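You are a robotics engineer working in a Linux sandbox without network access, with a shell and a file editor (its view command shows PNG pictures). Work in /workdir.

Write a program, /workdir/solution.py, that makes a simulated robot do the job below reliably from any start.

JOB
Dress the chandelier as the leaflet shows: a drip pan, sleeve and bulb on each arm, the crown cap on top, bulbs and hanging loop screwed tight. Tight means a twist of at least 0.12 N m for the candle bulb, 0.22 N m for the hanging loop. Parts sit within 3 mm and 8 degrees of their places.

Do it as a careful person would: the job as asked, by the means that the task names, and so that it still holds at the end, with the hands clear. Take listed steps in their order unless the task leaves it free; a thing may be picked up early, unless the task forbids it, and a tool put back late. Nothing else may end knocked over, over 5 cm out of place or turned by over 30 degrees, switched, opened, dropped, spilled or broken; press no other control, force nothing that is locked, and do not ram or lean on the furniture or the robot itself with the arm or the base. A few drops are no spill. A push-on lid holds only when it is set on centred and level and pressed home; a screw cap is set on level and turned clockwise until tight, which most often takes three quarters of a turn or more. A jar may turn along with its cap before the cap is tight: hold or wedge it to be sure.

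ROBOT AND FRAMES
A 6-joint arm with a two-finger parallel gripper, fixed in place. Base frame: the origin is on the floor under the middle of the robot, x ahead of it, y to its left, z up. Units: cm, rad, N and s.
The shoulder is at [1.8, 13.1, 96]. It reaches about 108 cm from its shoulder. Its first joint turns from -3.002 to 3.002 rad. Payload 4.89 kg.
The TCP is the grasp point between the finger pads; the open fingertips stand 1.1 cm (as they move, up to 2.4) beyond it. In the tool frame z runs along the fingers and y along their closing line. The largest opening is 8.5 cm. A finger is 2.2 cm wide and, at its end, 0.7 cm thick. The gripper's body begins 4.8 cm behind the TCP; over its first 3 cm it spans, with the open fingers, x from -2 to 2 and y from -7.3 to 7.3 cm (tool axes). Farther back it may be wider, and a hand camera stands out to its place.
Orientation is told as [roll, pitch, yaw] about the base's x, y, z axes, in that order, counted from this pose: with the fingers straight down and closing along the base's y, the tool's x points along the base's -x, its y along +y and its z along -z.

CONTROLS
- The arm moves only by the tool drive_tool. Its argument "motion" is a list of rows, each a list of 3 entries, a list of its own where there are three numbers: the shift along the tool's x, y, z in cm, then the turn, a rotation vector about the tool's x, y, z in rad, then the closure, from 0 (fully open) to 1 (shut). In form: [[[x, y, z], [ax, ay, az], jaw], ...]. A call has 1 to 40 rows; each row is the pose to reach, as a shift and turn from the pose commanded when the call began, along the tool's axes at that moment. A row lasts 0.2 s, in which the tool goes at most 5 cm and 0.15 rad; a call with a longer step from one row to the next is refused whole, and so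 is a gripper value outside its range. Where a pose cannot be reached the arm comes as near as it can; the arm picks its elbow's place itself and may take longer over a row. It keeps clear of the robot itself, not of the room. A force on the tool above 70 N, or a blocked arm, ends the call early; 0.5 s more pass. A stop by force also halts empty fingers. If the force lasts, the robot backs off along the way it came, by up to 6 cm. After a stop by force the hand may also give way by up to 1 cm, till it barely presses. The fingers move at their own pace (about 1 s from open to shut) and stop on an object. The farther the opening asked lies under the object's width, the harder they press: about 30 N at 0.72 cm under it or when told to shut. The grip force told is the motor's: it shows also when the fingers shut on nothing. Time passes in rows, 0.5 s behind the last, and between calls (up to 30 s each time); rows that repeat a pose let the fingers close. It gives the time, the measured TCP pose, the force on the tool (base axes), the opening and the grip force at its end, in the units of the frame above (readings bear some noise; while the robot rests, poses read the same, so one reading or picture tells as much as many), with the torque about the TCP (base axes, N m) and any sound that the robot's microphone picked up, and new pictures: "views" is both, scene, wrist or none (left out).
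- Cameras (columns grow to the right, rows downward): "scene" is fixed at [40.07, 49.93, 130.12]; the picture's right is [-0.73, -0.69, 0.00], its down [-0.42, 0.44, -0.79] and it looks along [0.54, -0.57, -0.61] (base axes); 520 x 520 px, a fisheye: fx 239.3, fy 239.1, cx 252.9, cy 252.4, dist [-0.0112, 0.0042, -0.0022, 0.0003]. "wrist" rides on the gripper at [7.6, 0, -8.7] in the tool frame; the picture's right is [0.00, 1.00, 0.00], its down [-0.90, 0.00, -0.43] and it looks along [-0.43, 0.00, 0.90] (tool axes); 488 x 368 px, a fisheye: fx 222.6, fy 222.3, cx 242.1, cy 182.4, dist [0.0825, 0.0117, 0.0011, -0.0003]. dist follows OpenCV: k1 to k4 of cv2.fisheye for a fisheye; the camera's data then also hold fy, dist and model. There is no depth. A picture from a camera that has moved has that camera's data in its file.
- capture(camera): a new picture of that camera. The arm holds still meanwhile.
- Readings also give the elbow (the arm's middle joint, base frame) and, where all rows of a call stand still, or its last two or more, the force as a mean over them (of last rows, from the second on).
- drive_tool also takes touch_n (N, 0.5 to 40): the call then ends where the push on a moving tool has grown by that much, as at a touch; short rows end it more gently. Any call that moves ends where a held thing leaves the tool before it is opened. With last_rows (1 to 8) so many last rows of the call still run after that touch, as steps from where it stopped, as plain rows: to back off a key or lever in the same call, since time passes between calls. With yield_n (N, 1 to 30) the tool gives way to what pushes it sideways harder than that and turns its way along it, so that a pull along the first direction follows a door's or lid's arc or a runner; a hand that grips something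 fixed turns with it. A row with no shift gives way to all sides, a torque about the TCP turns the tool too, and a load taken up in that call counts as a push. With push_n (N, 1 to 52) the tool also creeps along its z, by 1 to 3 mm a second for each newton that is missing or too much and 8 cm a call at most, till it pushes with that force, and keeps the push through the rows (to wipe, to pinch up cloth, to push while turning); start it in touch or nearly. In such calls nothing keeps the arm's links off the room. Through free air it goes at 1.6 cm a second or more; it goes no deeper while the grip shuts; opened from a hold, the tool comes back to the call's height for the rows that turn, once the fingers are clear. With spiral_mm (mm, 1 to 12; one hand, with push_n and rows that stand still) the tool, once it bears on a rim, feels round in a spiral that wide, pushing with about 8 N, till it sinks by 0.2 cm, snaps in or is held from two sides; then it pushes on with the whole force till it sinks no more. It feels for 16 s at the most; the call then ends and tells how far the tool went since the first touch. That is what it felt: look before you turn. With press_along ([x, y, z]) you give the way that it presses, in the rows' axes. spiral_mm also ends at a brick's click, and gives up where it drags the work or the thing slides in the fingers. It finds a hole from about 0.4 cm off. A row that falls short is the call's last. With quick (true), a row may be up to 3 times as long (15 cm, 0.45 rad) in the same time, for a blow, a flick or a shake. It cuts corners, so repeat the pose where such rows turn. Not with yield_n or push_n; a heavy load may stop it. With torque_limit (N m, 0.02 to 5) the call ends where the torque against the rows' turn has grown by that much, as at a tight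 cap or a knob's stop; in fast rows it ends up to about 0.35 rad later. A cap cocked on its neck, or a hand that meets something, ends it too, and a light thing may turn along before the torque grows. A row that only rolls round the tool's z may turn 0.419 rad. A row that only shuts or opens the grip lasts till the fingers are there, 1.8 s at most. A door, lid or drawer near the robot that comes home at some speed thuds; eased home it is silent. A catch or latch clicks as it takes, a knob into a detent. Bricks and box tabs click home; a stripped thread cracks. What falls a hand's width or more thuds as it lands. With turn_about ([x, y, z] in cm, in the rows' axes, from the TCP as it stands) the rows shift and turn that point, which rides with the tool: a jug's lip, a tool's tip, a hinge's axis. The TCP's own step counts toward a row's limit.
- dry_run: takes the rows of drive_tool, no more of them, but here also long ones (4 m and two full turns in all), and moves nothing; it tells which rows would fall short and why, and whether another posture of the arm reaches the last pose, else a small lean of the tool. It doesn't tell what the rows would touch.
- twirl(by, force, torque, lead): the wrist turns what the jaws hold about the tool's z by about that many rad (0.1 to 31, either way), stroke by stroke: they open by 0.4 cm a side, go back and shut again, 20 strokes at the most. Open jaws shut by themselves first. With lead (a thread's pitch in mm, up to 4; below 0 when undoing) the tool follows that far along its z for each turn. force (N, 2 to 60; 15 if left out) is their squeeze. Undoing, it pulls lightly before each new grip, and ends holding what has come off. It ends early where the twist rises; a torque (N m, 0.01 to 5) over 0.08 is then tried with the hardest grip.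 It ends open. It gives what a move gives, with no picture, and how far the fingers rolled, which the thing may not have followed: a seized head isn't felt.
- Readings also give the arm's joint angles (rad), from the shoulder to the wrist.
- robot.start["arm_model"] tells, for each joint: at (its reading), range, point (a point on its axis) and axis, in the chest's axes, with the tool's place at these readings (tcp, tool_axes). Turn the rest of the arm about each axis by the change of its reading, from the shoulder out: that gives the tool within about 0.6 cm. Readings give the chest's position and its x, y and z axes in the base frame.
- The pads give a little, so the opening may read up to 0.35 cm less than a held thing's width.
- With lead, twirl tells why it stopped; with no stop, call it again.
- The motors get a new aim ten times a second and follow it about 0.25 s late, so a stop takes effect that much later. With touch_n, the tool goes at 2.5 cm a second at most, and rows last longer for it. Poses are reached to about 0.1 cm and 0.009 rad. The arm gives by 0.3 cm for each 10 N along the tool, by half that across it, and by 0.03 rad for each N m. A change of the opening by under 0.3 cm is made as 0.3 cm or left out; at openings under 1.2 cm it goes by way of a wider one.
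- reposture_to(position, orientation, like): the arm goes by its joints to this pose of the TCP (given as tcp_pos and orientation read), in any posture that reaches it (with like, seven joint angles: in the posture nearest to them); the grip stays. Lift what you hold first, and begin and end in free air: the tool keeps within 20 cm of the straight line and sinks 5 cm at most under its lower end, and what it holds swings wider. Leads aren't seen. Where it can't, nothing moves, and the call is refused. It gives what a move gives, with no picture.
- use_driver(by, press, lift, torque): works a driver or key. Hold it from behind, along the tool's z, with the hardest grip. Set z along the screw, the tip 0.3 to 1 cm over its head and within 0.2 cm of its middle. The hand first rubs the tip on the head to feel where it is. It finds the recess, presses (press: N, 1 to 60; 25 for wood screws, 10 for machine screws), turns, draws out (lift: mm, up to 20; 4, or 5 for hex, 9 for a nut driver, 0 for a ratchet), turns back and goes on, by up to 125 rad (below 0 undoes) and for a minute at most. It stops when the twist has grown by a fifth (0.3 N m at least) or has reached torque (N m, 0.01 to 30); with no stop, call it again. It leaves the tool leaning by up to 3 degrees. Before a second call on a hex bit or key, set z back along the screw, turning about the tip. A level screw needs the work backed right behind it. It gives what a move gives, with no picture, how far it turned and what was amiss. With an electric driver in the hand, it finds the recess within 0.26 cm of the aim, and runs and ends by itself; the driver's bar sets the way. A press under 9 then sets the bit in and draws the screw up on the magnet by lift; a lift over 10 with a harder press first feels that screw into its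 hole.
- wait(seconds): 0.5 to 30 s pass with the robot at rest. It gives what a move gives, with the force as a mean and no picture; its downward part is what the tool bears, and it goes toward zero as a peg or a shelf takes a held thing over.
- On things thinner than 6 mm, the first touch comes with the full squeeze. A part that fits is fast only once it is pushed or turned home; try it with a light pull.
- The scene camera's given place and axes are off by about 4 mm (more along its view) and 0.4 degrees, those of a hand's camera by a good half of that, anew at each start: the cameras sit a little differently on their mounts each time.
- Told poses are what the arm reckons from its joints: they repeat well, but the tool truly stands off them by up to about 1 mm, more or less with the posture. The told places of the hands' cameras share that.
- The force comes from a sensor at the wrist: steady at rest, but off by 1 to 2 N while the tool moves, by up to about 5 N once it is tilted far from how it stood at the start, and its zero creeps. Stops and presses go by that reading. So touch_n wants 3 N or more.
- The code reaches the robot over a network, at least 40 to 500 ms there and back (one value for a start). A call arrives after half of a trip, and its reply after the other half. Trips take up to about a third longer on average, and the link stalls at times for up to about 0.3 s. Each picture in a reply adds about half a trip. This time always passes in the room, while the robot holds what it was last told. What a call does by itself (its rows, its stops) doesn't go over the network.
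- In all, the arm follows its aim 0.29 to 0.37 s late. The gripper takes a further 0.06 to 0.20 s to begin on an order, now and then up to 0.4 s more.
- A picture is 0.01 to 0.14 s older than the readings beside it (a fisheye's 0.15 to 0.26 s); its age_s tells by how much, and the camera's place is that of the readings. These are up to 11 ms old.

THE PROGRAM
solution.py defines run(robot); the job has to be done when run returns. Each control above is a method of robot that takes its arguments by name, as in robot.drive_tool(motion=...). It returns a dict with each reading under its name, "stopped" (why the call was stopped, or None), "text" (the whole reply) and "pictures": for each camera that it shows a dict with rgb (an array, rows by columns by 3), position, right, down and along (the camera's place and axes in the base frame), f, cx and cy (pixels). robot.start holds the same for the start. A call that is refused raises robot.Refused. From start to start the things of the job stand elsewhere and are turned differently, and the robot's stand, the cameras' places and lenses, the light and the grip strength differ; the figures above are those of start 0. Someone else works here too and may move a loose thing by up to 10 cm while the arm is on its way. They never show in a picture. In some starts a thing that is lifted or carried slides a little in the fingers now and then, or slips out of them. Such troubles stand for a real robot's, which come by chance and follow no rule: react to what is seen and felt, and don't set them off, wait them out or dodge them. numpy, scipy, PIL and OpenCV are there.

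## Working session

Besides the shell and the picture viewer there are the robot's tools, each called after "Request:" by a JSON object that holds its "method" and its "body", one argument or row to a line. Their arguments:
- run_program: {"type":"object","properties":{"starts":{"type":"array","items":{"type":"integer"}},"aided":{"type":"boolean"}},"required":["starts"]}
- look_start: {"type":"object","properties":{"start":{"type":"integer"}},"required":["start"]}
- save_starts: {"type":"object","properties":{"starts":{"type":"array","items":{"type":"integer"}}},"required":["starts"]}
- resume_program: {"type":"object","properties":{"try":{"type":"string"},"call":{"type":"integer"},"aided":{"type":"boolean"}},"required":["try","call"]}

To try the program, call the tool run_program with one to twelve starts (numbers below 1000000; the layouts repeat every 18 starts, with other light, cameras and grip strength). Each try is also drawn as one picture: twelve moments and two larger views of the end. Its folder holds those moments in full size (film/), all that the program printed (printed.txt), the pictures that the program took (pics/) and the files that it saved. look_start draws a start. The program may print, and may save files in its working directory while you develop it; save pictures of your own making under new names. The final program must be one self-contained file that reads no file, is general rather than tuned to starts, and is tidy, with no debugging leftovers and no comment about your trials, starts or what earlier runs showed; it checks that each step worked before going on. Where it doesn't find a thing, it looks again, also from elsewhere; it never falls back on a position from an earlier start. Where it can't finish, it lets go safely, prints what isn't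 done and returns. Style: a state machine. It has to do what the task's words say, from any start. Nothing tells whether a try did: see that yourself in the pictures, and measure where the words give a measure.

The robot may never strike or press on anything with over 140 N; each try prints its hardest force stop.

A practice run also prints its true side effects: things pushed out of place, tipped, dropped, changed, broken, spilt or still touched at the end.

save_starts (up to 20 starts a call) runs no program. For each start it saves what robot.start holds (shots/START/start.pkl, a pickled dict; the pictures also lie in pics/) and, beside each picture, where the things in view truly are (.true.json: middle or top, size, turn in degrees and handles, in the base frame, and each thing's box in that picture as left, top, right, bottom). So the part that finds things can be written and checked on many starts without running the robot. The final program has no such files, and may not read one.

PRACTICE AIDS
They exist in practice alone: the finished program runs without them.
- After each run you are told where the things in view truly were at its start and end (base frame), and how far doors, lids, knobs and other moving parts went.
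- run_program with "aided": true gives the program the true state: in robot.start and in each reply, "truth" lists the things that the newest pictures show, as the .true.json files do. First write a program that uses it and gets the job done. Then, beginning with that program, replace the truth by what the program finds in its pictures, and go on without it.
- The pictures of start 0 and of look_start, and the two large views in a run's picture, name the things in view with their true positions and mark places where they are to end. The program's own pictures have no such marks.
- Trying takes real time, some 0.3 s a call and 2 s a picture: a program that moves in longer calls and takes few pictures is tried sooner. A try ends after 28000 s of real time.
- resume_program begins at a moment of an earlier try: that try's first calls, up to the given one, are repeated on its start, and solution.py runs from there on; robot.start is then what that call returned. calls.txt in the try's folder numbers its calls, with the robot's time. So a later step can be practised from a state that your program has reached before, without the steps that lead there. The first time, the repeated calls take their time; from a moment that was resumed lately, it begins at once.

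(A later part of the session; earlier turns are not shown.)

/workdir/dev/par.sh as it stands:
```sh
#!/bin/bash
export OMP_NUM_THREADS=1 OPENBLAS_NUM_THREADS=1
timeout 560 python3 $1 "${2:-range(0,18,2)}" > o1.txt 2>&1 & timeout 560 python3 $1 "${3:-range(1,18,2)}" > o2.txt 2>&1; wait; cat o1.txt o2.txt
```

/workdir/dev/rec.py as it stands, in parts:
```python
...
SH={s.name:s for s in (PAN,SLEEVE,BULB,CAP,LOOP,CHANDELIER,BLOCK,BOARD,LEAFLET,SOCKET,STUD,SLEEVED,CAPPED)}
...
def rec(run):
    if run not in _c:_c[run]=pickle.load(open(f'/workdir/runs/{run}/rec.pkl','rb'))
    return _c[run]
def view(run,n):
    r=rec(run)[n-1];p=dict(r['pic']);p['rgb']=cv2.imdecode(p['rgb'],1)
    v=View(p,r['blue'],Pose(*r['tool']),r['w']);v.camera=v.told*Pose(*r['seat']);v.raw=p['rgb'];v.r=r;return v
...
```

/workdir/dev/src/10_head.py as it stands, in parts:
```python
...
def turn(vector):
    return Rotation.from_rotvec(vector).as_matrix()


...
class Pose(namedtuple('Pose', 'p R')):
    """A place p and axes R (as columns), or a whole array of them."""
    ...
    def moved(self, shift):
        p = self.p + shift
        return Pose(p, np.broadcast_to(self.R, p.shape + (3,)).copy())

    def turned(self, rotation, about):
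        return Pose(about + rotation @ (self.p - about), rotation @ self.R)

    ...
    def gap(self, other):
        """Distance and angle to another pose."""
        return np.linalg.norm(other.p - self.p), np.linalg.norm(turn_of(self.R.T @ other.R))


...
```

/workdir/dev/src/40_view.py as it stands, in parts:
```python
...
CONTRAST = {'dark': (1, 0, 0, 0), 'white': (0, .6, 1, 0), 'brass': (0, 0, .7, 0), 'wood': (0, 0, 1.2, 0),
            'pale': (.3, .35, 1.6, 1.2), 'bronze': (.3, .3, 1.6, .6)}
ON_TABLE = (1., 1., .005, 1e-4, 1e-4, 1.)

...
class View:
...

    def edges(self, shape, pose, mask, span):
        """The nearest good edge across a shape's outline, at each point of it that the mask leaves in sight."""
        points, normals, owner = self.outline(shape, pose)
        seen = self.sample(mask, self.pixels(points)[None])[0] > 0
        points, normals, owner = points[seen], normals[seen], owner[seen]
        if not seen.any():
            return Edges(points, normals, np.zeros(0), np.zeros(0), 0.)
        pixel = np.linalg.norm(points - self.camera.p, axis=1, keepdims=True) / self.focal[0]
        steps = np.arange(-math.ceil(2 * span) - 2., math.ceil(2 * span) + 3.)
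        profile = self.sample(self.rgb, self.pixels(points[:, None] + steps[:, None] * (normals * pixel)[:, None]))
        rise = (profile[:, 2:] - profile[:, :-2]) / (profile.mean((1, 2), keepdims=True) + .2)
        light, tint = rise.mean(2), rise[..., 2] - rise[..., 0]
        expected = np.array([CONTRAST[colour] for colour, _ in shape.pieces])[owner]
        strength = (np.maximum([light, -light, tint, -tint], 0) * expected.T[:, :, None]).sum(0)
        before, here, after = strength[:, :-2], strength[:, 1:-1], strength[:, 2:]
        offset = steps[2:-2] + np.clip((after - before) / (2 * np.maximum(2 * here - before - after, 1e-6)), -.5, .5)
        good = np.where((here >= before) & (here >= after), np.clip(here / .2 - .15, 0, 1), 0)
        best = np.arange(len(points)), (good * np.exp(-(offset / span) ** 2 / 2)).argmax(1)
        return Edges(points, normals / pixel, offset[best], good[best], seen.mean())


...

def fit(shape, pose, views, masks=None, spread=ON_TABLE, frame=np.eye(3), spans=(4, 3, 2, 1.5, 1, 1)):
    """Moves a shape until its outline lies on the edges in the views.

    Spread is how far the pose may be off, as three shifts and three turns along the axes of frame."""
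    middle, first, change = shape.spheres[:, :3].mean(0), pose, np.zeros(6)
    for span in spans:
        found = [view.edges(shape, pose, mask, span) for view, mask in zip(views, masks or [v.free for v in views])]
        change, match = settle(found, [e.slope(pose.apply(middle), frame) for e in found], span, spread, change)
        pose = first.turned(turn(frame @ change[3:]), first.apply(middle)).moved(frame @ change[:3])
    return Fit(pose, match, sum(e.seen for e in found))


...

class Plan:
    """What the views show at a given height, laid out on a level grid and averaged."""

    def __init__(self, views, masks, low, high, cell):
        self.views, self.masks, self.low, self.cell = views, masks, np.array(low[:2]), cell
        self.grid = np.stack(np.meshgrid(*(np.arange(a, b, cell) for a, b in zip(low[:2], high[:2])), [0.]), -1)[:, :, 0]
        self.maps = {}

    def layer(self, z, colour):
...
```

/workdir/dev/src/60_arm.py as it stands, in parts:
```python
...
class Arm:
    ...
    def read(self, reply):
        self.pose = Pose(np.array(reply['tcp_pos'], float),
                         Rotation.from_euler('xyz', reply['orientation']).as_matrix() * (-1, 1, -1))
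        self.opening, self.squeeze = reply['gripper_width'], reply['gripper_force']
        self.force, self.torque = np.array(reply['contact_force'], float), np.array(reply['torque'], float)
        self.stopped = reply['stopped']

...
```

View /workdir/dev/m.png

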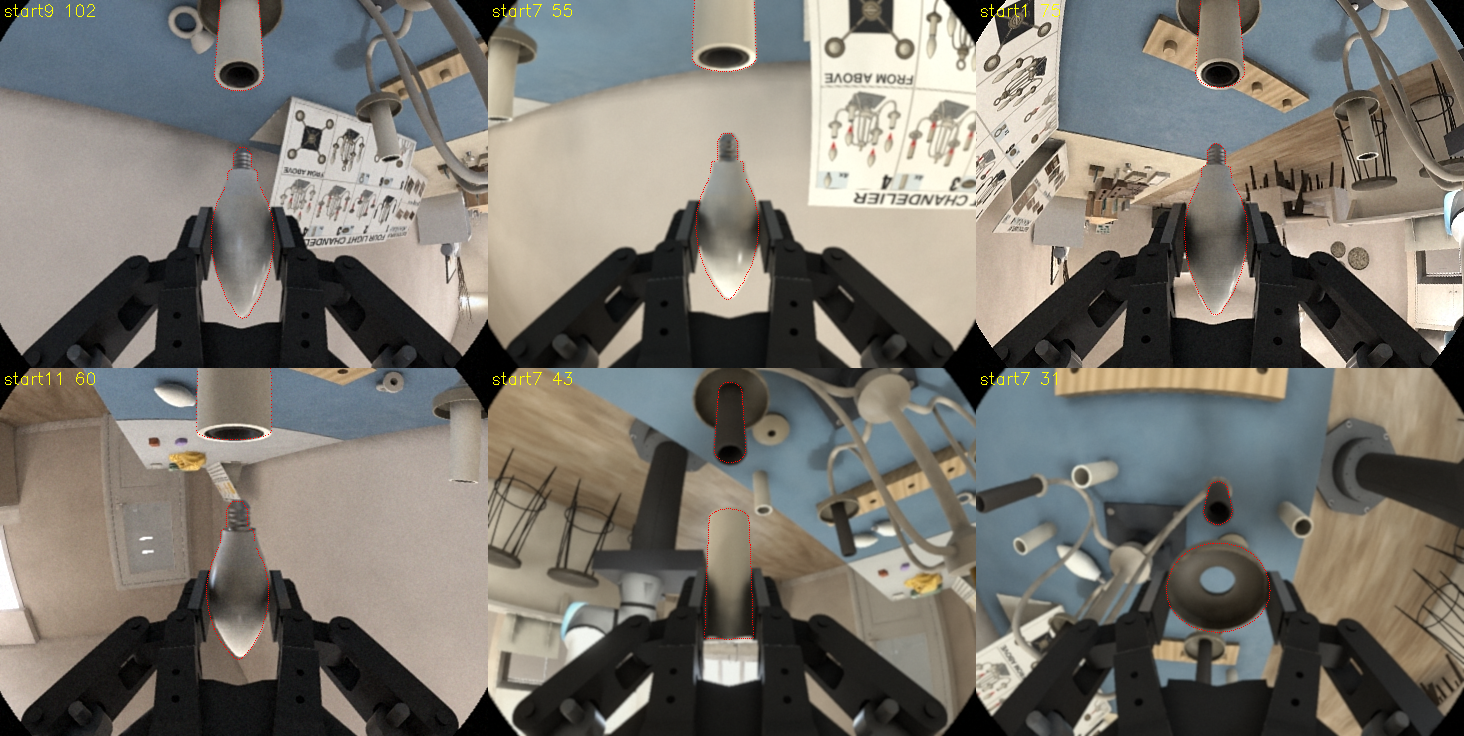

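```bash
cd /workdir/dev; cat > ed.py <<'E'
def sub(f,a,b,all=False):
    f='/workdir/dev/'+f;s=open(f).read();assert a in s,(f,a[:80]);assert all or s.count(a)==1,(f,'many',a[:80]);open(f,'w').write(s.replace(a,b))
def between(f,a,b,new):
    f='/workdir/dev/'+f;s=open(f).read();i=s.index(a);j=s.index(b,i+1) if b else len(s);open(f,'w').write(s[:i]+new+s[j:])
E
python3 - <<'E'
from ed import *
f='src/40_view.py'
sub(f,"""ON_TABLE = (""","""ANY_CONTRAST = (1.6, 1.6, 1.6, 1.6)         # for a part in the air, which may be in shade or before anything
ON_TABLE = (""")
sub(f,"def edges(self, shape, pose, mask, span):","def edges(self, shape, pose, mask, span, contrast=None):")
sub(f,"np.array([CONTRAST[colour] for colour","np.array([contrast or CONTRAST[colour] for colour")
sub(f,"spans=(4, 3, 2, 1.5, 1, 1)):","spans=(4, 3, 2, 1.5, 1, 1), contrast=None):")
sub(f,"view.edges(shape, pose, mask, span) for","view.edges(shape, pose, mask, span, contrast) for")
sub(f,"class Plan:",'''def fit_in_hand(shape, pose, view):
    """Fits a held part, which may have slid or swung between the pads since it was last measured."""
    tool = view.tool
    snug = fit(shape, pose, [view], None, (.05, .03, .05, .005, .015, .005), tool.R, (3, 2, 1.5, 1, 1), ANY_CONTRAST)

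    def loosely(start, spans):
        return fit(shape, start, [view], None, (.25, .03, .25, .01, .1, .01), tool.R, spans, ANY_CONTRAST)

    def merit(found):
        return (found.match - .35) * found.seen - np.dot(found.pose.gap(pose), (.03, .1))
    starts = [pose.turned(turn(tool.R[:, 1] * swing), tool.p).moved(tool.R @ (x, 0, z))
              for x, z, swing in itertools.product((-.9, -.45, 0, .45, .9), (-.7, 0, .7, 1.4), (-.3, 0, .3))]
    rough = sorted((loosely(start, (5, 3, 2)) for start in starts), key=merit)[-5:]
    slid = max((loosely(found.pose, (2, 1.5, 1, 1)) for found in rough), key=merit)
    return slid if merit(slid) > merit(snug) + .05 else snug


class Plan:''')
E
cat > h1.py <<'E'
from rec import *
import os
rng=np.random.default_rng(0);runs=[os.path.basename(r) for r in sorted(glob.glob('/workdir/runs/021_*'))]
res={}
for k in eval(sys.argv[1]):
  if k>=len(runs):continue
  run=runs[k];o=[]
  for n,r in enumerate(rec(run),1):
    if r['state']!='align':continue
    v=view(run,n);s=SH[r['fits'][0][0]];pose=Pose(*r['fits'][0][1]);T=v.tool;t0=time.time()
    f=fit_in_hand(s,pose,v);e=[]
    for _ in range(3):
        p=pose.turned(turn(T.R[:,1]*rng.normal()*.1),T.p).moved(T.R@(rng.normal()*.35,0,rng.normal()*.4))
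        g=fit_in_hand(s,p,v);e.append(np.linalg.norm(g.pose.p-f.pose.p))
    o.append(f"{s.name.split()[1][0]}{n} {f.match:.2f} {np.linalg.norm(f.pose.p-pose.p):.2f}|"+','.join(f'{x:.1f}'.lstrip('0') for x in e))
  print(run[4:],'  '.join(o),f'{(time.time()-t0)/4:.1f}s')
E
./par.sh h1.py
```

```text
start1 p29 0.93 0.07|.6,.5,.5  p33 0.90 0.04|.6,.0,.1  p37 0.89 0.13|.0,.0,.1  p41 0.80 0.02|.1,.5,.2  s45 0.90 0.18|.1,.1,.1  s49 0.86 0.08|.1,.1,.1  s53 0.86 0.14|.2,.1,.3  s57 0.92 0.17|.0,.1,.1  b75 0.79 0.02|.1,.1,.1  b76 0.68 0.07|.3,.8,.2  b86 0.67 0.06|.2,.7,.0  b96 0.72 0.04|1.0,.2,.3  b103 0.77 0.05|.1,.0,.2  b104 0.80 0.40|.0,.1,.0  c114 0.89 0.12|.1,.1,.1  l118 0.77 0.07|.3,.4,.1 0.2s
start13 p39 0.83 0.13|.0,.1,.1  p43 0.87 0.08|.7,.7,.7  p47 0.91 0.14|.0,.0,.0  p51 0.83 0.02|.1,.2,.1  s55 0.89 0.16|.0,.0,.0 0.1s
start7 p23 0.82 0.13|.2,.9,.5  p27 0.84 0.13|.1,.1,.1  p31 0.89 0.24|.2,.0,.0  p35 0.85 0.20|.0,.0,.1  s39 0.89 0.23|.0,.1,.1  s43 0.50 0.05|.1,.1,.1  s47 0.87 0.28|.1,.0,.0  s51 0.90 0.15|.0,.0,.3  b55 0.65 0.09|.3,.3,.3  b72 0.71 0.04|.1,.1,.2 0.2s
start11 p21 0.91 0.08|.5,.5,.5  p25 0.86 0.02|.3,.2,.3  p29 0.88 0.05|.1,.1,.1  p33 0.83 0.25|.0,.0,.0  s37 0.85 0.17|.1,.2,.1  s41 0.92 0.08|.0,.0,.0  s45 0.80 0.14|.2,.3,.0  s49 0.86 0.11|.1,.1,.2  b53 0.63 0.05|.4,.2,.2  b60 0.73 0.16|.1,.4,.4  b67 0.66 0.08|.0,.3,.2  b77 0.70 0.04|1.0,.0,.3  c84 0.89 0.13|.1,.1,.1  l88 0.59 0.06|1.1,.2,.5 0.2s
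start2 p26 0.86 0.03|.1,.0,.1  p30 0.83 0.48|.2,.0,1.5  p34 0.91 0.14|.1,.0,.0  p38 0.89 0.16|.1,.2,.1  s42 0.89 0.08|.0,.1,.1  s46 0.93 0.10|.0,.0,.0  s50 0.89 0.09|.1,.2,.2  s54 0.85 0.23|.0,.2,.2  b58 0.70 0.04|.1,.1,.2  b78 0.74 0.05|.1,.1,.1  b98 0.74 0.06|.1,1.2,.1  b108 0.66 0.36|1.2,.0,.8 0.2s
start9 p55 0.87 0.18|.2,.2,.1  p59 0.89 0.06|.0,.0,.0  p78 0.90 0.04|.6,.6,.0  p82 0.91 0.16|.1,.3,.4  s86 0.85 0.10|.3,.2,.2  s90 0.91 0.22|.0,.1,.1  s94 0.91 0.39|.0,.0,.0  s98 0.81 0.23|.2,.0,.2  b102 0.55 0.02|.3,.3,.1 0.2s
```

```bash
cd /workdir/dev; ls; wc -l src/*.py; cat build.sh; cat src/10_head.py src/20_hand.py src/30_shapes.py
```

```text
a1.py
base.py
build.sh
bundle.py
cam.py
e1.py
e_survey.py
ed.py
h1.py
inhand.py
kin.py
lib.py
m.png
m2.png
mis.py
mock0.py
mont.py
o1.txt
o2.txt
p0.py
p1.py
p2.py
p3.py
p4.py
p5.py
p6.py
par.sh
patch.py
probe.py
rec.py
sheet.py
sheet_scene0.png
sheet_scene1.png
sheet_wrist0.png
sheet_wrist1.png
shots.py
src
st1.py
survey_prog.py
t.py
t1.py
t2.py
t3.py
t4.py
t5.py
t6.py
t7.py
truth.py
v1.py
  171 src/10_head.py
   41 src/20_hand.py
  139 src/30_shapes.py
  210 src/40_view.py
  143 src/50_world.py
  290 src/55_plan.py
   69 src/60_arm.py
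  367 src/70_job.py
 1430 total
#!/bin/bash
cd /workdir/dev
python3 - "$@" <<'P'
import glob,sys
s='\n\n\n'.join(open(f).read().strip('\n') for f in sorted(glob.glob('src/*.py')))+'\n'
if len(sys.argv)>1:s+=open('patch.py').read()+f'PATIENCE = {sys.argv[1]}\n'
open('../solution.py','w').write(s);compile(s,'s','exec');print(s.count('\n'),'lines')
P
"""Dresses a four-light chandelier: drip pans, sleeves, bulbs, crown cap, hanging loop, in the leaflet's order.

The wrist camera surveys the table and calibrates itself on the chandelier. Each part is then measured, picked,
measured again in the hand, put on and checked; bulbs and loop are turned until the wrist feels them tight.
Lengths are in cm, angles in rad, all in the base frame unless a name says otherwise.
"""
import copy
import itertools
import math
from collections import namedtuple
from dataclasses import dataclass

import cv2
import numpy as np
from scipy.spatial import cKDTree
from scipy.spatial.transform import Rotation

UP = np.array([0., 0., 1.])
TABLE = 74.0


# ---------------------------------------------------------------- geometry

def unit(v):
    return v / np.linalg.norm(v, axis=-1, keepdims=True)


def heading(angle):
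    return np.array([math.cos(angle), math.sin(angle), 0.])


def bearing(v):
    return math.atan2(v[1], v[0])


def turn(vector):
    return Rotation.from_rotvec(vector).as_matrix()


def turn_of(matrix):
    return Rotation.from_matrix(matrix).as_rotvec()


def axes(z, x):
    """The frame with this z axis whose x axis is nearest to x."""
    z = unit(np.asarray(z, float))
    x = unit(x - z * (x @ z))
    return np.column_stack([x, np.cross(z, x), z])


def shortest_turn(a, b):
    """The rotation that takes direction a to direction b."""
    normal = np.cross(a, b)
    sine = np.linalg.norm(normal)
    return turn(normal / max(sine, 1e-9) * math.atan2(sine, a @ b))


def hand_axes(azimuth, tilt=0., roll=0.):
    """Tool axes: the camera looks toward azimuth, the fingers swing that way by tilt, and the jaws slope by roll."""
    angles = np.stack(np.broadcast_arrays(roll, -tilt, azimuth), -1)
    return Rotation.from_euler('xyz', angles).as_matrix() * (-1, 1, -1)


class Pose(namedtuple('Pose', 'p R')):
    """A place p and axes R (as columns), or a whole array of them."""

    @staticmethod
    def stack(poses):
        return Pose(np.array([a.p for a in poses]), np.array([a.R for a in poses]))

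    def at(self, index):
        return Pose(self.p[index], self.R[index])

    def __mul__(self, other):
        return Pose(self.p + (self.R @ other.p[..., None])[..., 0], self.R @ other.R)

    def inverse(self):
        return Pose(-self.R.T @ self.p, self.R.T)

    def apply(self, points):
        return points @ self.R.T + self.p

    def moved(self, shift):
        p = self.p + shift
        return Pose(p, np.broadcast_to(self.R, p.shape + (3,)).copy())

    def turned(self, rotation, about):
        return Pose(about + rotation @ (self.p - about), rotation @ self.R)

    def blend(self, other, share):
        return Pose(self.p + share * (other.p - self.p), self.R @ turn(share * turn_of(self.R.T @ other.R)))

    def gap(self, other):
        """Distance and angle to another pose."""
        return np.linalg.norm(other.p - self.p), np.linalg.norm(turn_of(self.R.T @ other.R))


def along(poses, step, angle):
    """The straight legs between poses, cut into pieces no longer than step and angle; without the first pose."""
    cut = []
    for a, b in zip(poses, poses[1:]):
        distance, swing = a.gap(b)
        n = max(1, math.ceil(distance / step), math.ceil(swing / angle))
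        cut += [a.blend(b, i / n) for i in range(1, n)] + [b]
    return cut


class Kinematics:
    """Closed-form model of the six-joint arm, sized from the robot's own description."""
    LIVE = [0, 1, 3, 4, 5, 6]

    def __init__(self, start):
        model = start['arm_model']
        point, axis = np.array(model['point'])[self.LIVE], np.array(model['axis'])[self.LIVE]
        self.low, self.high = np.array(model['range'])[self.LIVE].T
        self.origin = np.array(start['chest position']) + point[0]

        def across(v):
            return np.linalg.norm(v - axis[1] * (v @ axis[1]))
        wrist = point[4] + axis[4] * ((point[5] - point[4]) @ axis[4])
        self.upper, self.fore = across(point[2] - point[1]), across(point[3] - point[2])
        self.side = (wrist - point[0]) @ axis[1]
        self.link = across(wrist - point[3])
        self.hand = np.linalg.norm(np.array(model['tcp']) - wrist)

    def chain(self, q):
        """For joint angles (n, 6): the tool's poses, and the arm's links as pairs of end points (n, 4, 2, 3)."""
        zero = np.zeros(len(q))
        out = np.stack([np.cos(q[:, 0]), np.sin(q[:, 0]), zero], 1)
        side = np.stack([-out[:, 1], out[:, 0], zero], 1)

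        def lean(a):
            return out * np.sin(a)[:, None] + UP * np.cos(a)[:, None]
        pitch = q[:, 1] + q[:, 2] - q[:, 3]
        elbow = self.origin + self.upper * lean(q[:, 1])
        end = elbow + self.fore * lean(q[:, 1] + q[:, 2])
        link = lean(pitch + np.pi / 2)
        knee = end + self.side * side
        wrist = knee + self.link * link
        z = lean(pitch + np.pi) * np.sin(q[:, 4:5]) + side * np.cos(q[:, 4:5])
        x = -link * np.cos(q[:, 5:]) - np.cross(z, link) * np.sin(q[:, 5:])
        links = np.array([[elbow, end], [end - 2 * side, knee], [knee - 2 * link, wrist], [wrist - 2 * z, wrist + 12 * z]])
        return Pose(wrist + self.hand * z, np.stack([x, np.cross(z, x), z], 2)), links.transpose(2, 0, 1, 3)

    def solve(self, poses):
        """Joint angles (n, 6) for poses, and how far (rad) each stays from limits and singular postures."""
        p, R = poses.p.reshape(-1, 3), poses.R.reshape(-1, 3, 3)
        x, z = R[:, :, 0], R[:, :, 2]
        w = p - self.hand * z - self.origin
        flat = np.maximum(np.hypot(w[:, 0], w[:, 1]), self.side + 1e-6)
        q1 = np.arctan2(w[:, 1], w[:, 0]) - np.arcsin(self.side / flat)
        out = np.stack([np.cos(q1), np.sin(q1), 0 * q1], 1)
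        q5 = np.arccos(np.clip(z[:, 1] * out[:, 0] - z[:, 0] * out[:, 1], -1, 1))
        pitch = np.arctan2(-(z * out).sum(1), -z[:, 2])
        link = out * np.cos(pitch)[:, None] - UP * np.sin(pitch)[:, None]
        q6 = np.arctan2(-(x * np.cross(z, link)).sum(1), -(x * link).sum(1))
        w = w - self.link * link
        r, h = (w * out).sum(1), w[:, 2]
        bend = (r * r + h * h - self.upper ** 2 - self.fore ** 2) / (2 * self.upper * self.fore)
        q3 = np.arccos(np.clip(bend, -1, 1))
        q2 = np.arctan2(r, h) - np.arctan2(self.fore * np.sin(q3), self.upper + self.fore * np.cos(q3))
        q = np.stack([q1, q2, q3, q2 + q3 - pitch, q5, q6], 1)
        slack = np.minimum(q - self.low, self.high - q).min(1) - .04
        return q, np.minimum.reduce([slack, q3 - .15, 2.55 - q3, q5 - .35, np.pi - .35 - q5])

    def outward(self, point):
        """The azimuth in which the arm points when the hand is over this point."""
        w = point[:2] - self.origin[:2]
        return bearing(w) - math.asin(min(1., self.side / np.linalg.norm(w)))


# ---------------------------------------------------------------- the hand

OPEN = 8.5
PAD = 1.1           # half the width of a finger pad


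def fingertip(opening):
    """How far the fingertips stand beyond the TCP; the linkage pushes them out as it closes."""
    return math.sqrt(5.71 ** 2 - (opening / 2 - .54) ** 2) - 3.19


def hand_boxes(opening):
    """Boxes (n, 2, 3: low and high corner) that enclose the gripper and its camera, in the tool frame."""
    h, tip = opening / 2, fingertip(opening)
    wide = 6.4 + .12 * opening
    finger = [[(-PAD, h, tip - 1.6), (PAD, h + .8, tip)],
              [(-1.3, h, tip - 4.2), (1.3, h + 1.45, tip - 1.6)],
              [(-2, h, -4.8), (2, h + 3.2, tip - 4)],
              [(-2, h, -4.8), (2, (h + 3.2 + wide) / 2, -3.1)]]
    mirrored = [[(a[0], -b[1], a[2]), (b[0], -a[1], b[2])] for a, b in finger]
    body = [[(-2, -wide, -9.9), (2, wide, -4.8)],
            [(-5.9, -2.2, -12.8), (3.3, 2.2, -6.4)],
            [(3.3, -1., -13.2), (7., 1., -10.5)],
            [(6.3, -1.6, -12.2), (10.2, 1.6, -8.2)]]
    return np.array(finger + mirrored + body)




def hand_gap(poses, opening, spheres):
    """How far the hand stays from some spheres in each of a row of poses, up to a few cm."""
    gap, boxes, middles = np.full(len(poses.p), 3.), hand_boxes(opening), poses.p - 4 * poses.R[:, :, 2]
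    spheres = spheres[((spheres[:, :3] > middles.min(0) - 17) & (spheres[:, :3] < middles.max(0) + 17)).all(1)]
    local = np.float32(spheres[:, :3]) @ np.float32(poses.R) - np.float32(poses.p[:, None] @ poses.R)
    x, y, z = local[..., 0], local[..., 1], local[..., 2]
    pose, sphere = np.nonzero((abs(x - 2) < 11) & (abs(y) < 10.5) & (abs(z + 5.5) < 11))
    x, y, z = (abs(v[pose, sphere] - np.float32((low + high) / 2)[:, None]) - np.float32((high - low) / 2)[:, None]
               for v, (low, high) in zip((x, y, z), boxes.T))
    outside = np.sqrt(np.maximum(x, 0) ** 2 + np.maximum(y, 0) ** 2 + np.maximum(z, 0) ** 2)
    np.minimum.at(gap, pose, (outside + np.minimum(np.maximum(np.maximum(x, y), z), 0)).min(0) - spheres[sphere, 3])
    return gap
# ---------------------------------------------------------------- the things

def lathe(*profile, at=(0, 0)):
    """Points on the surface of revolution with these (radius, height) corners."""
    a = np.linspace(0, 2 * np.pi, 40, endpoint=False)
    return np.vstack([np.column_stack([at[0] + r * np.cos(a), at[1] + r * np.sin(a), 0 * a + z]) for r, z in profile])


def corners(low, high):
    return np.array(list(itertools.product(*zip(low, high))), float)


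def hoop(radius, z, size, n):
    """Spheres (rows of x, y, z, radius) round a level circle."""
    return np.array([[*(radius * heading(2 * np.pi * i / n))[:2], z, size] for i in range(n)])


def beads(*path):
    """Overlapping spheres along a path of (x, y, z, radius)."""
    path = np.array(path, float)
    return np.vstack([np.linspace(a, b, 2 + int(np.linalg.norm((b - a)[:3]) / min(a[3], b[3])), endpoint=False)
                      for a, b in zip(path, path[1:])] + [path[-1:]])


def slab(length, width, top, size):
    """Spheres that fill a plate up to its top."""
    x, y = (np.linspace(size * .8 - s / 2, s / 2 - size * .8, round(s / size / 1.3)) for s in (length, width))
    return np.array([[a, b, top - size * .85, size] for a in x for b in y])


def placed(pose, spheres):
    return np.column_stack([pose.apply(spheres[:, :3]), spheres[:, 3]])


def fourfold(spheres):
    return np.vstack([placed(Pose(np.zeros(3), turn(UP * i * np.pi / 2)), spheres) for i in range(4)])


# A shape has convex pieces, each with its colour, for its outline; spheres for clearance; and its ways of resting.
# A part's own z is its axis, and its origin is the end that goes on first.
@dataclass(eq=False)
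class Shape:
    name: str
    pieces: list
    spheres: np.ndarray
    rests: list


UPRIGHT = Pose(np.zeros(3), np.eye(3))


def lying(middle, height, droop=0.):
    """Resting along x, with the axis at this height at its middle."""
    R = turn([0, np.pi / 2 + droop, 0]) @ turn(UP * np.pi / 2)
    return Pose(UP * height - R @ (UP * middle), R)


GLASS = [(.9, 2.2), (1.42, 3.3), (1.68, 4.3), (1.74, 5.15), (1.66, 6.1), (1.42, 7.2), (.92, 8.5), (.28, 9.6), (.1, 9.7)]
RING = placed(Pose(UP * 3.9, turn([np.pi / 2, 0, 0])), hoop(1.695, 0, .385, 32))
BALL = np.array([heading(i * 2.4) * math.sqrt(1 - z * z) + UP * z for i, z in enumerate(np.linspace(-1, 1, 60))])

PAN = Shape('drip pan', [('bronze', lathe((1.2, 0), (2.8, .88), (2.8, 1.55)))],
            np.vstack([hoop(2.4, 1.2, .45, 24), hoop(1.6, .55, .5, 14)]), [UPRIGHT])
SLEEVE = Shape('candle sleeve', [('pale', lathe((1.26, 0), (1.26, 7.12)))],
               np.vstack([beads((0, 0, 1.2, 1.28), (0, 0, 5.9, 1.28)), hoop(.9, 6.8, .38, 10), hoop(.9, .3, .38, 10)]),
               [UPRIGHT, lying(3.55, 1.2)])
BULB = Shape('candle bulb', [('white', lathe(*GLASS)), ('white', lathe((.85, 1.5), (.9, 2.3))),
                             ('pale', lathe((.25, 0), (.53, .4), (.53, 1.6)))],
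             beads((0, 0, .5, .58), (0, 0, 1.3, .6), (0, 0, 2.2, 1.05), (0, 0, 3.5, 1.45), (0, 0, 5.15, 1.75),
                   (0, 0, 7, 1.42), (0, 0, 8.4, .92), (0, 0, 9.3, .42)), [lying(4.85, 1.73)])
CAP = Shape('crown cap', [('bronze', lathe((2.36, 0), (2.36, .9), (.9, 1.5)))],
            np.vstack([hoop(1.98, .48, .47, 20), hoop(1.1, .9, .55, 10)]), [UPRIGHT])
LOOP = Shape('hanging loop', [('pale', lathe((1.4, 0), (1.4, .9), (1.15, 1.55), (.7, 2.2))),
                              ('pale', (RING[:, None, :3] + .385 * BALL).reshape(-1, 3))],
             np.vstack([RING, hoop(.97, .45, .47, 10), [[0, 0, 1.15, 1.2]]]), [lying(3., 1., .227)])
ORDER = [PAN] * 4 + [SLEEVE] * 4 + [BULB] * 4 + [CAP, LOOP]

SOCKET_RADIUS, SOCKET_TOP, STUD_TOP = 14., 15.88, 25.92
SOCKET = Shape('socket', [('dark', lathe((.9, 8.78), (.9, SOCKET_TOP)))],
               np.vstack([beads((0, 0, 9.4, .95), (0, 0, SOCKET_TOP - .9, .95)), hoop(.6, SOCKET_TOP - .3, .35, 8)]), [])
STUD = Shape('stud', [('brass', lathe((.47, 23.3), (.47, STUD_TOP)))], beads((0, 0, 23.5, .5), (0, 0, STUD_TOP - .4, .5)), [])
SOCKETS = Shape('sockets', [('dark', SOCKET.pieces[0][1] + SOCKET_RADIUS * heading(i * np.pi / 2)) for i in range(4)],
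                fourfold(SOCKET.spheres + (SOCKET_RADIUS, 0, 0, 0)), [UPRIGHT])
DIAGONAL = Pose(np.zeros(3), turn(UP * np.pi / 4))
ARM = [(2.4, 6), (3.4, 7), (4.65, 7.3), (5.7, 6.5), (8.2, 3.7), (9.5, 2.75), (11, 2.35), (12.5, 2.9), (13.4, 4.2), (14, 6.3), (14, 8)]
WIRE = [(7.4, 4.9), (6.5, 7.85), (5.9, 11.1), (5.4, 18.1), (4.9, 20.4), (3.75, 21.7), (2.3, 22.1)]
BRANCH = np.vstack([beads(*((r, 0, z, .48) for r, z in ARM)), beads(*((r, 0, z, .45) for r, z in WIRE)),
                    hoop(.8, 8.4, .45, 8) + (SOCKET_RADIUS, 0, 0, 0)])
STEM = np.vstack([beads((0, 0, 1, 1.7), (0, 0, 6, 2.1)), hoop(2, 7.4, .7, 14), beads((0, 0, 8, .9), (0, 0, 21, .9)),
                  hoop(1.3, 22.5, .85, 10), hoop(1.3, 21.6, .85, 10)])
CHANDELIER = Shape('chandelier', SOCKETS.pieces + STUD.pieces + [('dark', DIAGONAL.apply(corners((-6, -6, 0), (6, 6, .6))))],
                   np.vstack([SOCKETS.spheres, STUD.spheres, fourfold(BRANCH), STEM, placed(DIAGONAL, slab(12, 12, .85, .6))]),
                   [UPRIGHT])

BLOCK = Shape('bulb block', [('wood', corners((-14, -3, 0), (14, 3, 2.6)))],
              np.vstack([slab(28, 6, 2.6, .65), slab(28, 6, 1.4, .65)]), [UPRIGHT])
BOARD = Shape('peg board', [('wood', corners((-14, -3, 0), (14, 3, 1.2)))],
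              np.vstack([slab(28, 6, 1.2, .65)] + [[[x, 0, 2.1, .75]] for x in (-11, -3.65, 3.65, 11)]), [UPRIGHT])
LEANING = Pose(np.array([0, 9.1, 12.7]), turn([.947, 0, 0]))
LEAFLET = Shape('leaflet', [('white', LEANING.apply(corners((-20.9, -15.6, -.1), (20.9, 15.6, 0)))),
                            ('white', corners((-20.9, 0, 0), (20.9, 18.2, .1)))],
                np.vstack([placed(LEANING, slab(42.4, 31.8, .4, 1.4)), beads((-20, 2, 0, 1.3), (-20, 17.5, 0, 1.3)),
                           beads((20, 2, 0, 1.3), (20, 17.5, 0, 1.3))]), [UPRIGHT])


def station(height, tilt=0.):
    return Pose(UP * height, turn([tilt, 0, 0]))


# A grip closes across the z axis of a frame in the part, centred on its origin unless aside says otherwise. Its pitch,
# in degrees, is the angle between the fingers and this axis, positive with the camera low: best, least and greatest.
# A part goes onto the chandelier only in a firm grip; the others serve to move it out of a corner.
Grip = namedtuple('Grip', 'frame width best least most firm aside', defaults=(False, 0.))
EYE = station(3.9, -1.798)
GRIPS = {PAN: [Grip(station(1.3), 5.55, 0, 0, 48, True)],
         SLEEVE: [Grip(station(6.), 2.5, 10, 0, 150, True), Grip(station(4.4), 2.5, 45, 30, 150, True)],
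         BULB: [Grip(station(5.15), 3.45, 45, 0, 150, True), Grip(station(7.2), 3.3, 90, 25, 150),
                Grip(station(3.2), 3.3, 90, 25, 150), Grip(station(.7), 1.3, 100, 60, 155)],
         CAP: [Grip(station(.7), 4.7, 0, 0, 30, True)],
         LOOP: [Grip(station(.7), 2.6, 68, 60, 155, True), Grip(EYE, 4.15, 0, 0, 30),
                Grip(EYE, 1.45, 0, 0, 30, aside=1.4), Grip(EYE, 1.45, 0, 0, 30, aside=-1.4)]}

# How a part is mounted: what shows of its post; and the heights of its origin above the table where it meets the
# post, below which it is surely on, where it comes to rest, and where it ends.
Mount = namedtuple('Mount', 'post entry caught rest home')
SLEEVED = Shape('sleeved socket', [('pale', lathe((1.26, 9.4), (1.26, 16.27)))], SOCKET.spheres, [])
CAPPED = Shape('capped stud', STUD.pieces + [('bronze', CAP.pieces[0][1] + UP * 23.27)], STUD.spheres, [])
MOUNTS = {PAN: Mount(SOCKET, SOCKET_TOP, 13., 8.8, 8.8),
          SLEEVE: Mount(SOCKET, SOCKET_TOP, 12.5, 9.15, 9.15),
          BULB: Mount(SLEEVED, 16.3, 15.95, 15.55, 14.85),
          CAP: Mount(STUD, STUD_TOP, 23.9, 23.27, 23.27),
          LOOP: Mount(CAPPED, STUD_TOP, 25.78, 25.6, 24.7)}

# How a part is screwed: the height on it that the fingertips reach down to, its width there, the openings that hold
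# and clear it, the hand's tilts in degrees, the thread's lead per turn, and the twist in N m that it is given.
Thread = namedtuple('Thread', 'height width holding clearing tilts lead twist')
NOTCHES = 144       # steps of the hand in one turn
THREADS = {BULB: Thread(3.9, 3.45, 2.8, 5., (0, 8, 16, 24, 32, 40), .25, .19),
           LOOP: Thread(2.75, .77, 0., 5.5, (0,), .15, .38)}
```

```bash
cd /workdir/dev; cat src/40_view.py
```

```text
# ---------------------------------------------------------------- seeing

# Colours as (brightness, its spread, blueness, its spread), in log ratios to the table's blue.
COLOURS = {'table': (-.1, .4, 0., .085), 'dark': (-.95, .27, -.28, .12), 'bronze': (-.1, .28, -.53, .055),
           'pale': (.12, .25, -.39, .055), 'white': (.62, .17, -.32, .09), 'wood': (.15, .3, -.76, .08),
           'brass': (0., .4, -1.25, .25)}
# How a colour's outline shows, going outward: as weights of lighter, darker, bluer and less blue.
CONTRAST = {'dark': (1, 0, 0, 0), 'white': (0, .6, 1, 0), 'brass': (0, 0, .7, 0), 'wood': (0, 0, 1.2, 0),
            'pale': (.3, .35, 1.6, 1.2), 'bronze': (.3, .3, 1.6, .6)}
ANY_CONTRAST = (1.6, 1.6, 1.6, 1.6)         # for a part in the air, which may be in shade or before anything
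ON_TABLE = (1., 1., .005, 1e-4, 1e-4, 1.)

# Match is the share of the visible outline that lies on an edge; seen counts the views by the share that they show.
Fit = namedtuple('Fit', 'pose match seen')


class Edges(namedtuple('Edges', 'points normals offset good seen')):
    """Outline points, their normals in pixels per cm, the offsets and strengths of their edges, and the share in sight."""

    def slope(self, centre, frame):
        """How many pixels each point moves outward for shifts along, and turns about, the axes of frame."""
        return np.hstack([self.normals @ frame, np.cross(self.points - centre, self.normals) @ frame])


class View:
    """One picture with its camera. Pixels that the hand covers are never used."""

    def __init__(self, picture, blue=None, tool=None, opening=OPEN):
        self.told = Pose(np.array(picture['position'], float), axes(picture['along'], np.array(picture['right'], float)))
        self.camera, self.tool = self.told, tool
        self.focal, self.centre = np.array([picture['f'], picture['fy']]), np.array([picture['cx'], picture['cy']])
        self.lens = np.append(np.array(picture['dist'])[::-1], 1.)
        rgb = picture['rgb'].astype(np.float32) + 4
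        smooth = cv2.GaussianBlur(rgb, (0, 0), .9)
        self.blue = self.table_colour(smooth, blue)
        self.rgb = cv2.GaussianBlur(rgb, (0, 0), .6) / self.blue
        ratio = np.log(smooth / self.blue)
        light, tint = ratio.mean(2), ratio[..., 2] - ratio[..., 0]
        odds = np.stack([np.exp(-((light - a) / b) ** 2 / 2 - ((tint - c) / d) ** 2 / 2) for a, b, c, d in COLOURS.values()])
        self.colour = dict(zip(COLOURS, odds / (odds.sum(0) + .002)))
        self.colour.update(other=1 - self.colour['table'], pale=self.colour['pale'] + .7 * self.colour['white'])
        self.free = np.zeros(light.shape, np.uint8)
        cv2.circle(self.free, tuple(int(c) for c in self.centre), int(self.focal[0] * 1.13), 1, -1)
        self.free[:2] = self.free[-2:] = self.free[:, :2] = self.free[:, -2:] = 0
        if tool is not None:
            for low, high in hand_boxes(opening)[:-2]:
                edges = np.linspace(corners(low, high), corners(low, high)[:, None], 6).reshape(-1, 3)
                cv2.fillConvexPoly(self.free, cv2.convexHull(self.pixels(tool.apply(edges)).astype(np.int32)), 0)
            self.free = cv2.erode(self.free, np.ones((5, 5), np.uint8))

    @staticmethod
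    def table_colour(rgb, known):
        red, green, blue = np.moveaxis(rgb[::2, ::2], 2, 0)
        tint = np.log(blue / red)
        bluish = (green > 45) & (green > 1.06 * red) & (tint > .11)
        if known is not None:
            bluish &= abs(tint - math.log(known[2] / known[0])) < .08
        if known is not None and bluish.mean() < .1 or not bluish.any():
            return known if known is not None else np.float32([100, 118, 132])
        return np.median(rgb[::2, ::2][bluish], 0)

    def pixels(self, points):
        local = (points - self.camera.p) @ self.camera.R
        off = np.hypot(local[..., 0], local[..., 1]) + 1e-9
        angle = np.minimum(np.arctan2(off, local[..., 2]), 1.7)
        return local[..., :2] * (angle * np.polyval(self.lens, angle * angle) / off)[..., None] * self.focal + self.centre

    @staticmethod
    def sample(image, pixels):
        return cv2.remap(image, pixels.astype(np.float32), None, cv2.INTER_LINEAR)

    def clear_of(self, spheres):
        """The mask of usable pixels that show none of these spheres."""
        mask = self.free.copy()
        sizes = 1.1 * spheres[:, 3] * self.focal[0] / np.linalg.norm(spheres[:, :3] - self.camera.p, axis=1) + 1
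        for centre, size in zip(np.rint(self.pixels(spheres[:, :3])).astype(int).tolist(), np.rint(sizes).astype(int).tolist()):
            cv2.circle(mask, centre, size, 0, -1)
        return mask

    def outline(self, shape, pose):
        """Points on a shape's outline, about two pixels apart, with their outward normals and their pieces' numbers."""
        eye, found = self.camera.p, []
        for piece in (pose.apply(cloud) for _, cloud in shape.pieces):
            local = (piece - eye) @ axes(piece.mean(0) - eye, np.array([1., .1, .01]))
            start = piece[cv2.convexHull((local[:, :2] / local[:, 2:]).astype(np.float32), returnPoints=False)[:, 0]]
            run = np.roll(start, -1, 0) - start
            normal = np.cross(unit(start + run - eye), unit(start - eye))
            reach = np.append(0, np.cumsum(np.linalg.norm(normal, axis=1)))
            place = np.interp(np.arange(0, reach[-1], max(2 / self.focal[0], reach[-1] / 160)), reach, np.arange(len(reach)))
            side = place.astype(int)
            found.append((start[side] + run[side] * (place - side)[:, None], unit(normal)[side], unit(normal)))
        points, normals = (np.vstack([f[i] for f in found]) for i in (0, 1))
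        owner = np.repeat(np.arange(len(found)), [len(f[0]) for f in found])
        keep = np.ones(len(points), bool)
        for i, (_, _, sides) in enumerate(found):
            keep &= (owner == i) | ((unit(points - eye) @ sides.T).max(1) > 1.5 / self.focal[0])
        return points[keep], normals[keep], owner[keep]

    def edges(self, shape, pose, mask, span, contrast=None):
        """The nearest good edge across a shape's outline, at each point of it that the mask leaves in sight."""
        points, normals, owner = self.outline(shape, pose)
        seen = self.sample(mask, self.pixels(points)[None])[0] > 0
        points, normals, owner = points[seen], normals[seen], owner[seen]
        if not seen.any():
            return Edges(points, normals, np.zeros(0), np.zeros(0), 0.)
        pixel = np.linalg.norm(points - self.camera.p, axis=1, keepdims=True) / self.focal[0]
        steps = np.arange(-math.ceil(2 * span) - 2., math.ceil(2 * span) + 3.)
        profile = self.sample(self.rgb, self.pixels(points[:, None] + steps[:, None] * (normals * pixel)[:, None]))
        rise = (profile[:, 2:] - profile[:, :-2]) / (profile.mean((1, 2), keepdims=True) + .2)
        light, tint = rise.mean(2), rise[..., 2] - rise[..., 0]
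        expected = np.array([contrast or CONTRAST[colour] for colour, _ in shape.pieces])[owner]
        strength = (np.maximum([light, -light, tint, -tint], 0) * expected.T[:, :, None]).sum(0)
        before, here, after = strength[:, :-2], strength[:, 1:-1], strength[:, 2:]
        offset = steps[2:-2] + np.clip((after - before) / (2 * np.maximum(2 * here - before - after, 1e-6)), -.5, .5)
        good = np.where((here >= before) & (here >= after), np.clip(here / .2 - .15, 0, 1), 0)
        best = np.arange(len(points)), (good * np.exp(-(offset / span) ** 2 / 2)).argmax(1)
        return Edges(points, normals / pixel, offset[best], good[best], seen.mean())


def settle(found, slopes, span, spread, change):
    """One robust least-squares step of some parameters toward the edges found, and how well the edges then match."""
    slope, prior = np.vstack(slopes), np.diag(np.array(spread, float) ** -2)
    offset, good = np.concatenate([e.offset for e in found]), np.concatenate([e.good for e in found])
    step = np.zeros(len(change))
    for _ in range(3):
        weighted = slope.T * (good / (1 + ((offset - slope @ step) * 1.6 / span) ** 2) ** 2 / span ** 2)
        step = np.linalg.solve(weighted @ slope + prior, weighted @ offset - prior @ change)
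    return change + step, (good * np.exp(-(offset - slope @ step) ** 2 / 2)).sum() / (len(good) + 4)


def fit(shape, pose, views, masks=None, spread=ON_TABLE, frame=np.eye(3), spans=(4, 3, 2, 1.5, 1, 1), contrast=None):
    """Moves a shape until its outline lies on the edges in the views.

    Spread is how far the pose may be off, as three shifts and three turns along the axes of frame."""
    middle, first, change = shape.spheres[:, :3].mean(0), pose, np.zeros(6)
    for span in spans:
        found = [view.edges(shape, pose, mask, span, contrast) for view, mask in zip(views, masks or [v.free for v in views])]
        change, match = settle(found, [e.slope(pose.apply(middle), frame) for e in found], span, spread, change)
        pose = first.turned(turn(frame @ change[3:]), first.apply(middle)).moved(frame @ change[:3])
    return Fit(pose, match, sum(e.seen for e in found))


def calibrate(pose, views):
    """Fits the chandelier and the camera's true seat on the hand together. Gives the fit and that seat."""
    first, change = pose, np.zeros(12)
    for span in (4, 3, 3, 2, 2, 1.5, 1, 1, 1):
        found = [view.edges(CHANDELIER, pose, view.free, span) for view in views]
        slopes = [np.hstack([e.slope(pose.p, np.eye(3)), -e.slope(*view.camera)]) for e, view in zip(found, views)]
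        change, match = settle(found, slopes, span, (1, 1, 1e-4, 1e-6, 1e-6, .1, .1, .1, .2, .0015, .0015, .0015), change)
        pose, seat = Pose(first.p + change[:3], turn(change[3:6]) @ first.R), Pose(change[6:9], turn(change[9:]))
        for view in views:
            view.camera = view.told * seat
    return Fit(pose, match, sum(e.seen for e in found)), seat


def fit_in_hand(shape, pose, view):
    """Fits a held part, which may have slid or swung between the pads since it was last measured."""
    tool = view.tool
    snug = fit(shape, pose, [view], None, (.05, .03, .05, .005, .015, .005), tool.R, (3, 2, 1.5, 1, 1), ANY_CONTRAST)

    def loosely(start, spans):
        return fit(shape, start, [view], None, (.25, .03, .25, .01, .1, .01), tool.R, spans, ANY_CONTRAST)

    def merit(found):
        return (found.match - .35) * found.seen - np.dot(found.pose.gap(pose), (.03, .1))
    starts = [pose.turned(turn(tool.R[:, 1] * swing), tool.p).moved(tool.R @ (x, 0, z))
              for x, z, swing in itertools.product((-.9, -.45, 0, .45, .9), (-.7, 0, .7, 1.4), (-.3, 0, .3))]
    rough = sorted((loosely(start, (5, 3, 2)) for start in starts), key=merit)[-5:]
    slid = max((loosely(found.pose, (2, 1.5, 1, 1)) for found in rough), key=merit)
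    return slid if merit(slid) > merit(snug) + .05 else snug


class Plan:
    """What the views show at a given height, laid out on a level grid and averaged."""

    def __init__(self, views, masks, low, high, cell):
        self.views, self.masks, self.low, self.cell = views, masks, np.array(low[:2]), cell
        self.grid = np.stack(np.meshgrid(*(np.arange(a, b, cell) for a, b in zip(low[:2], high[:2])), [0.]), -1)[:, :, 0]
        self.maps = {}

    def layer(self, z, colour):
        """The mean share of a colour in each cell at height z; nearer views count more, and unseen cells get little."""
        if z not in self.maps:
            points = (self.grid + UP * z).astype(np.float32)
            pixels = [view.pixels(points).astype(np.float32) for view in self.views]
            self.maps[z] = pixels, [View.sample(mask, at) * np.minimum(45 ** 2 / ((points - view.camera.p) ** 2).sum(2), 2)
                                    for view, mask, at in zip(self.views, self.masks, pixels)]
        pixels, weights = self.maps[z]
        share = sum(View.sample(view.colour[colour], at) * w for view, at, w in zip(self.views, pixels, weights))
        return ((share + .015) / (sum(weights) + .1)).astype(np.float32)

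    def search(self, shape, rest, z, yaws, floor, count, inside=None, colour=None):
        """The best places for a resting shape, as poses, judged by its footprint at height z above the table."""
        spheres = placed(rest, shape.spheres)
        spheres = spheres[abs(spheres[:, 2] - z) < spheres[:, 3] + 1]
        n = int((np.linalg.norm(spheres[:, :2], axis=1) + spheres[:, 3]).max() / self.cell + 1.2 / self.cell)
        cells = np.stack(np.meshgrid(*[np.arange(-n, n + 1) * self.cell] * 2), -1)
        gap = (np.linalg.norm(cells[:, :, None] - spheres[:, :2], axis=3) - spheres[:, 3]).min(2).astype(np.float32)
        share = self.layer(TABLE + z, colour or shape.pieces[0][0])
        scores = []
        for yaw in yaws:
            turned = cv2.warpAffine(gap, cv2.getRotationMatrix2D((n, n), -math.degrees(yaw), 1), gap.shape, borderValue=9)
            body, border = (k.astype(np.float32) / k.sum() for k in (turned < -.05, abs(turned - .7) < .35))
            scores.append(cv2.filter2D(share, -1, body - .8 * border))
        score, which = np.max(scores, 0), np.argmax(scores, 0)
        peaks = (score > floor) & (score >= cv2.dilate(score, np.ones((int(2.4 / self.cell) | 1,) * 2, np.uint8)))
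        if inside is not None:
            peaks[peaks] = inside(self.grid[peaks])
        order = np.argsort(-score[peaks])[:count]
        return [Pose(p + UP * TABLE, turn(UP * yaws[i])) * rest for p, i in zip(self.grid[peaks][order], which[peaks][order])]
```

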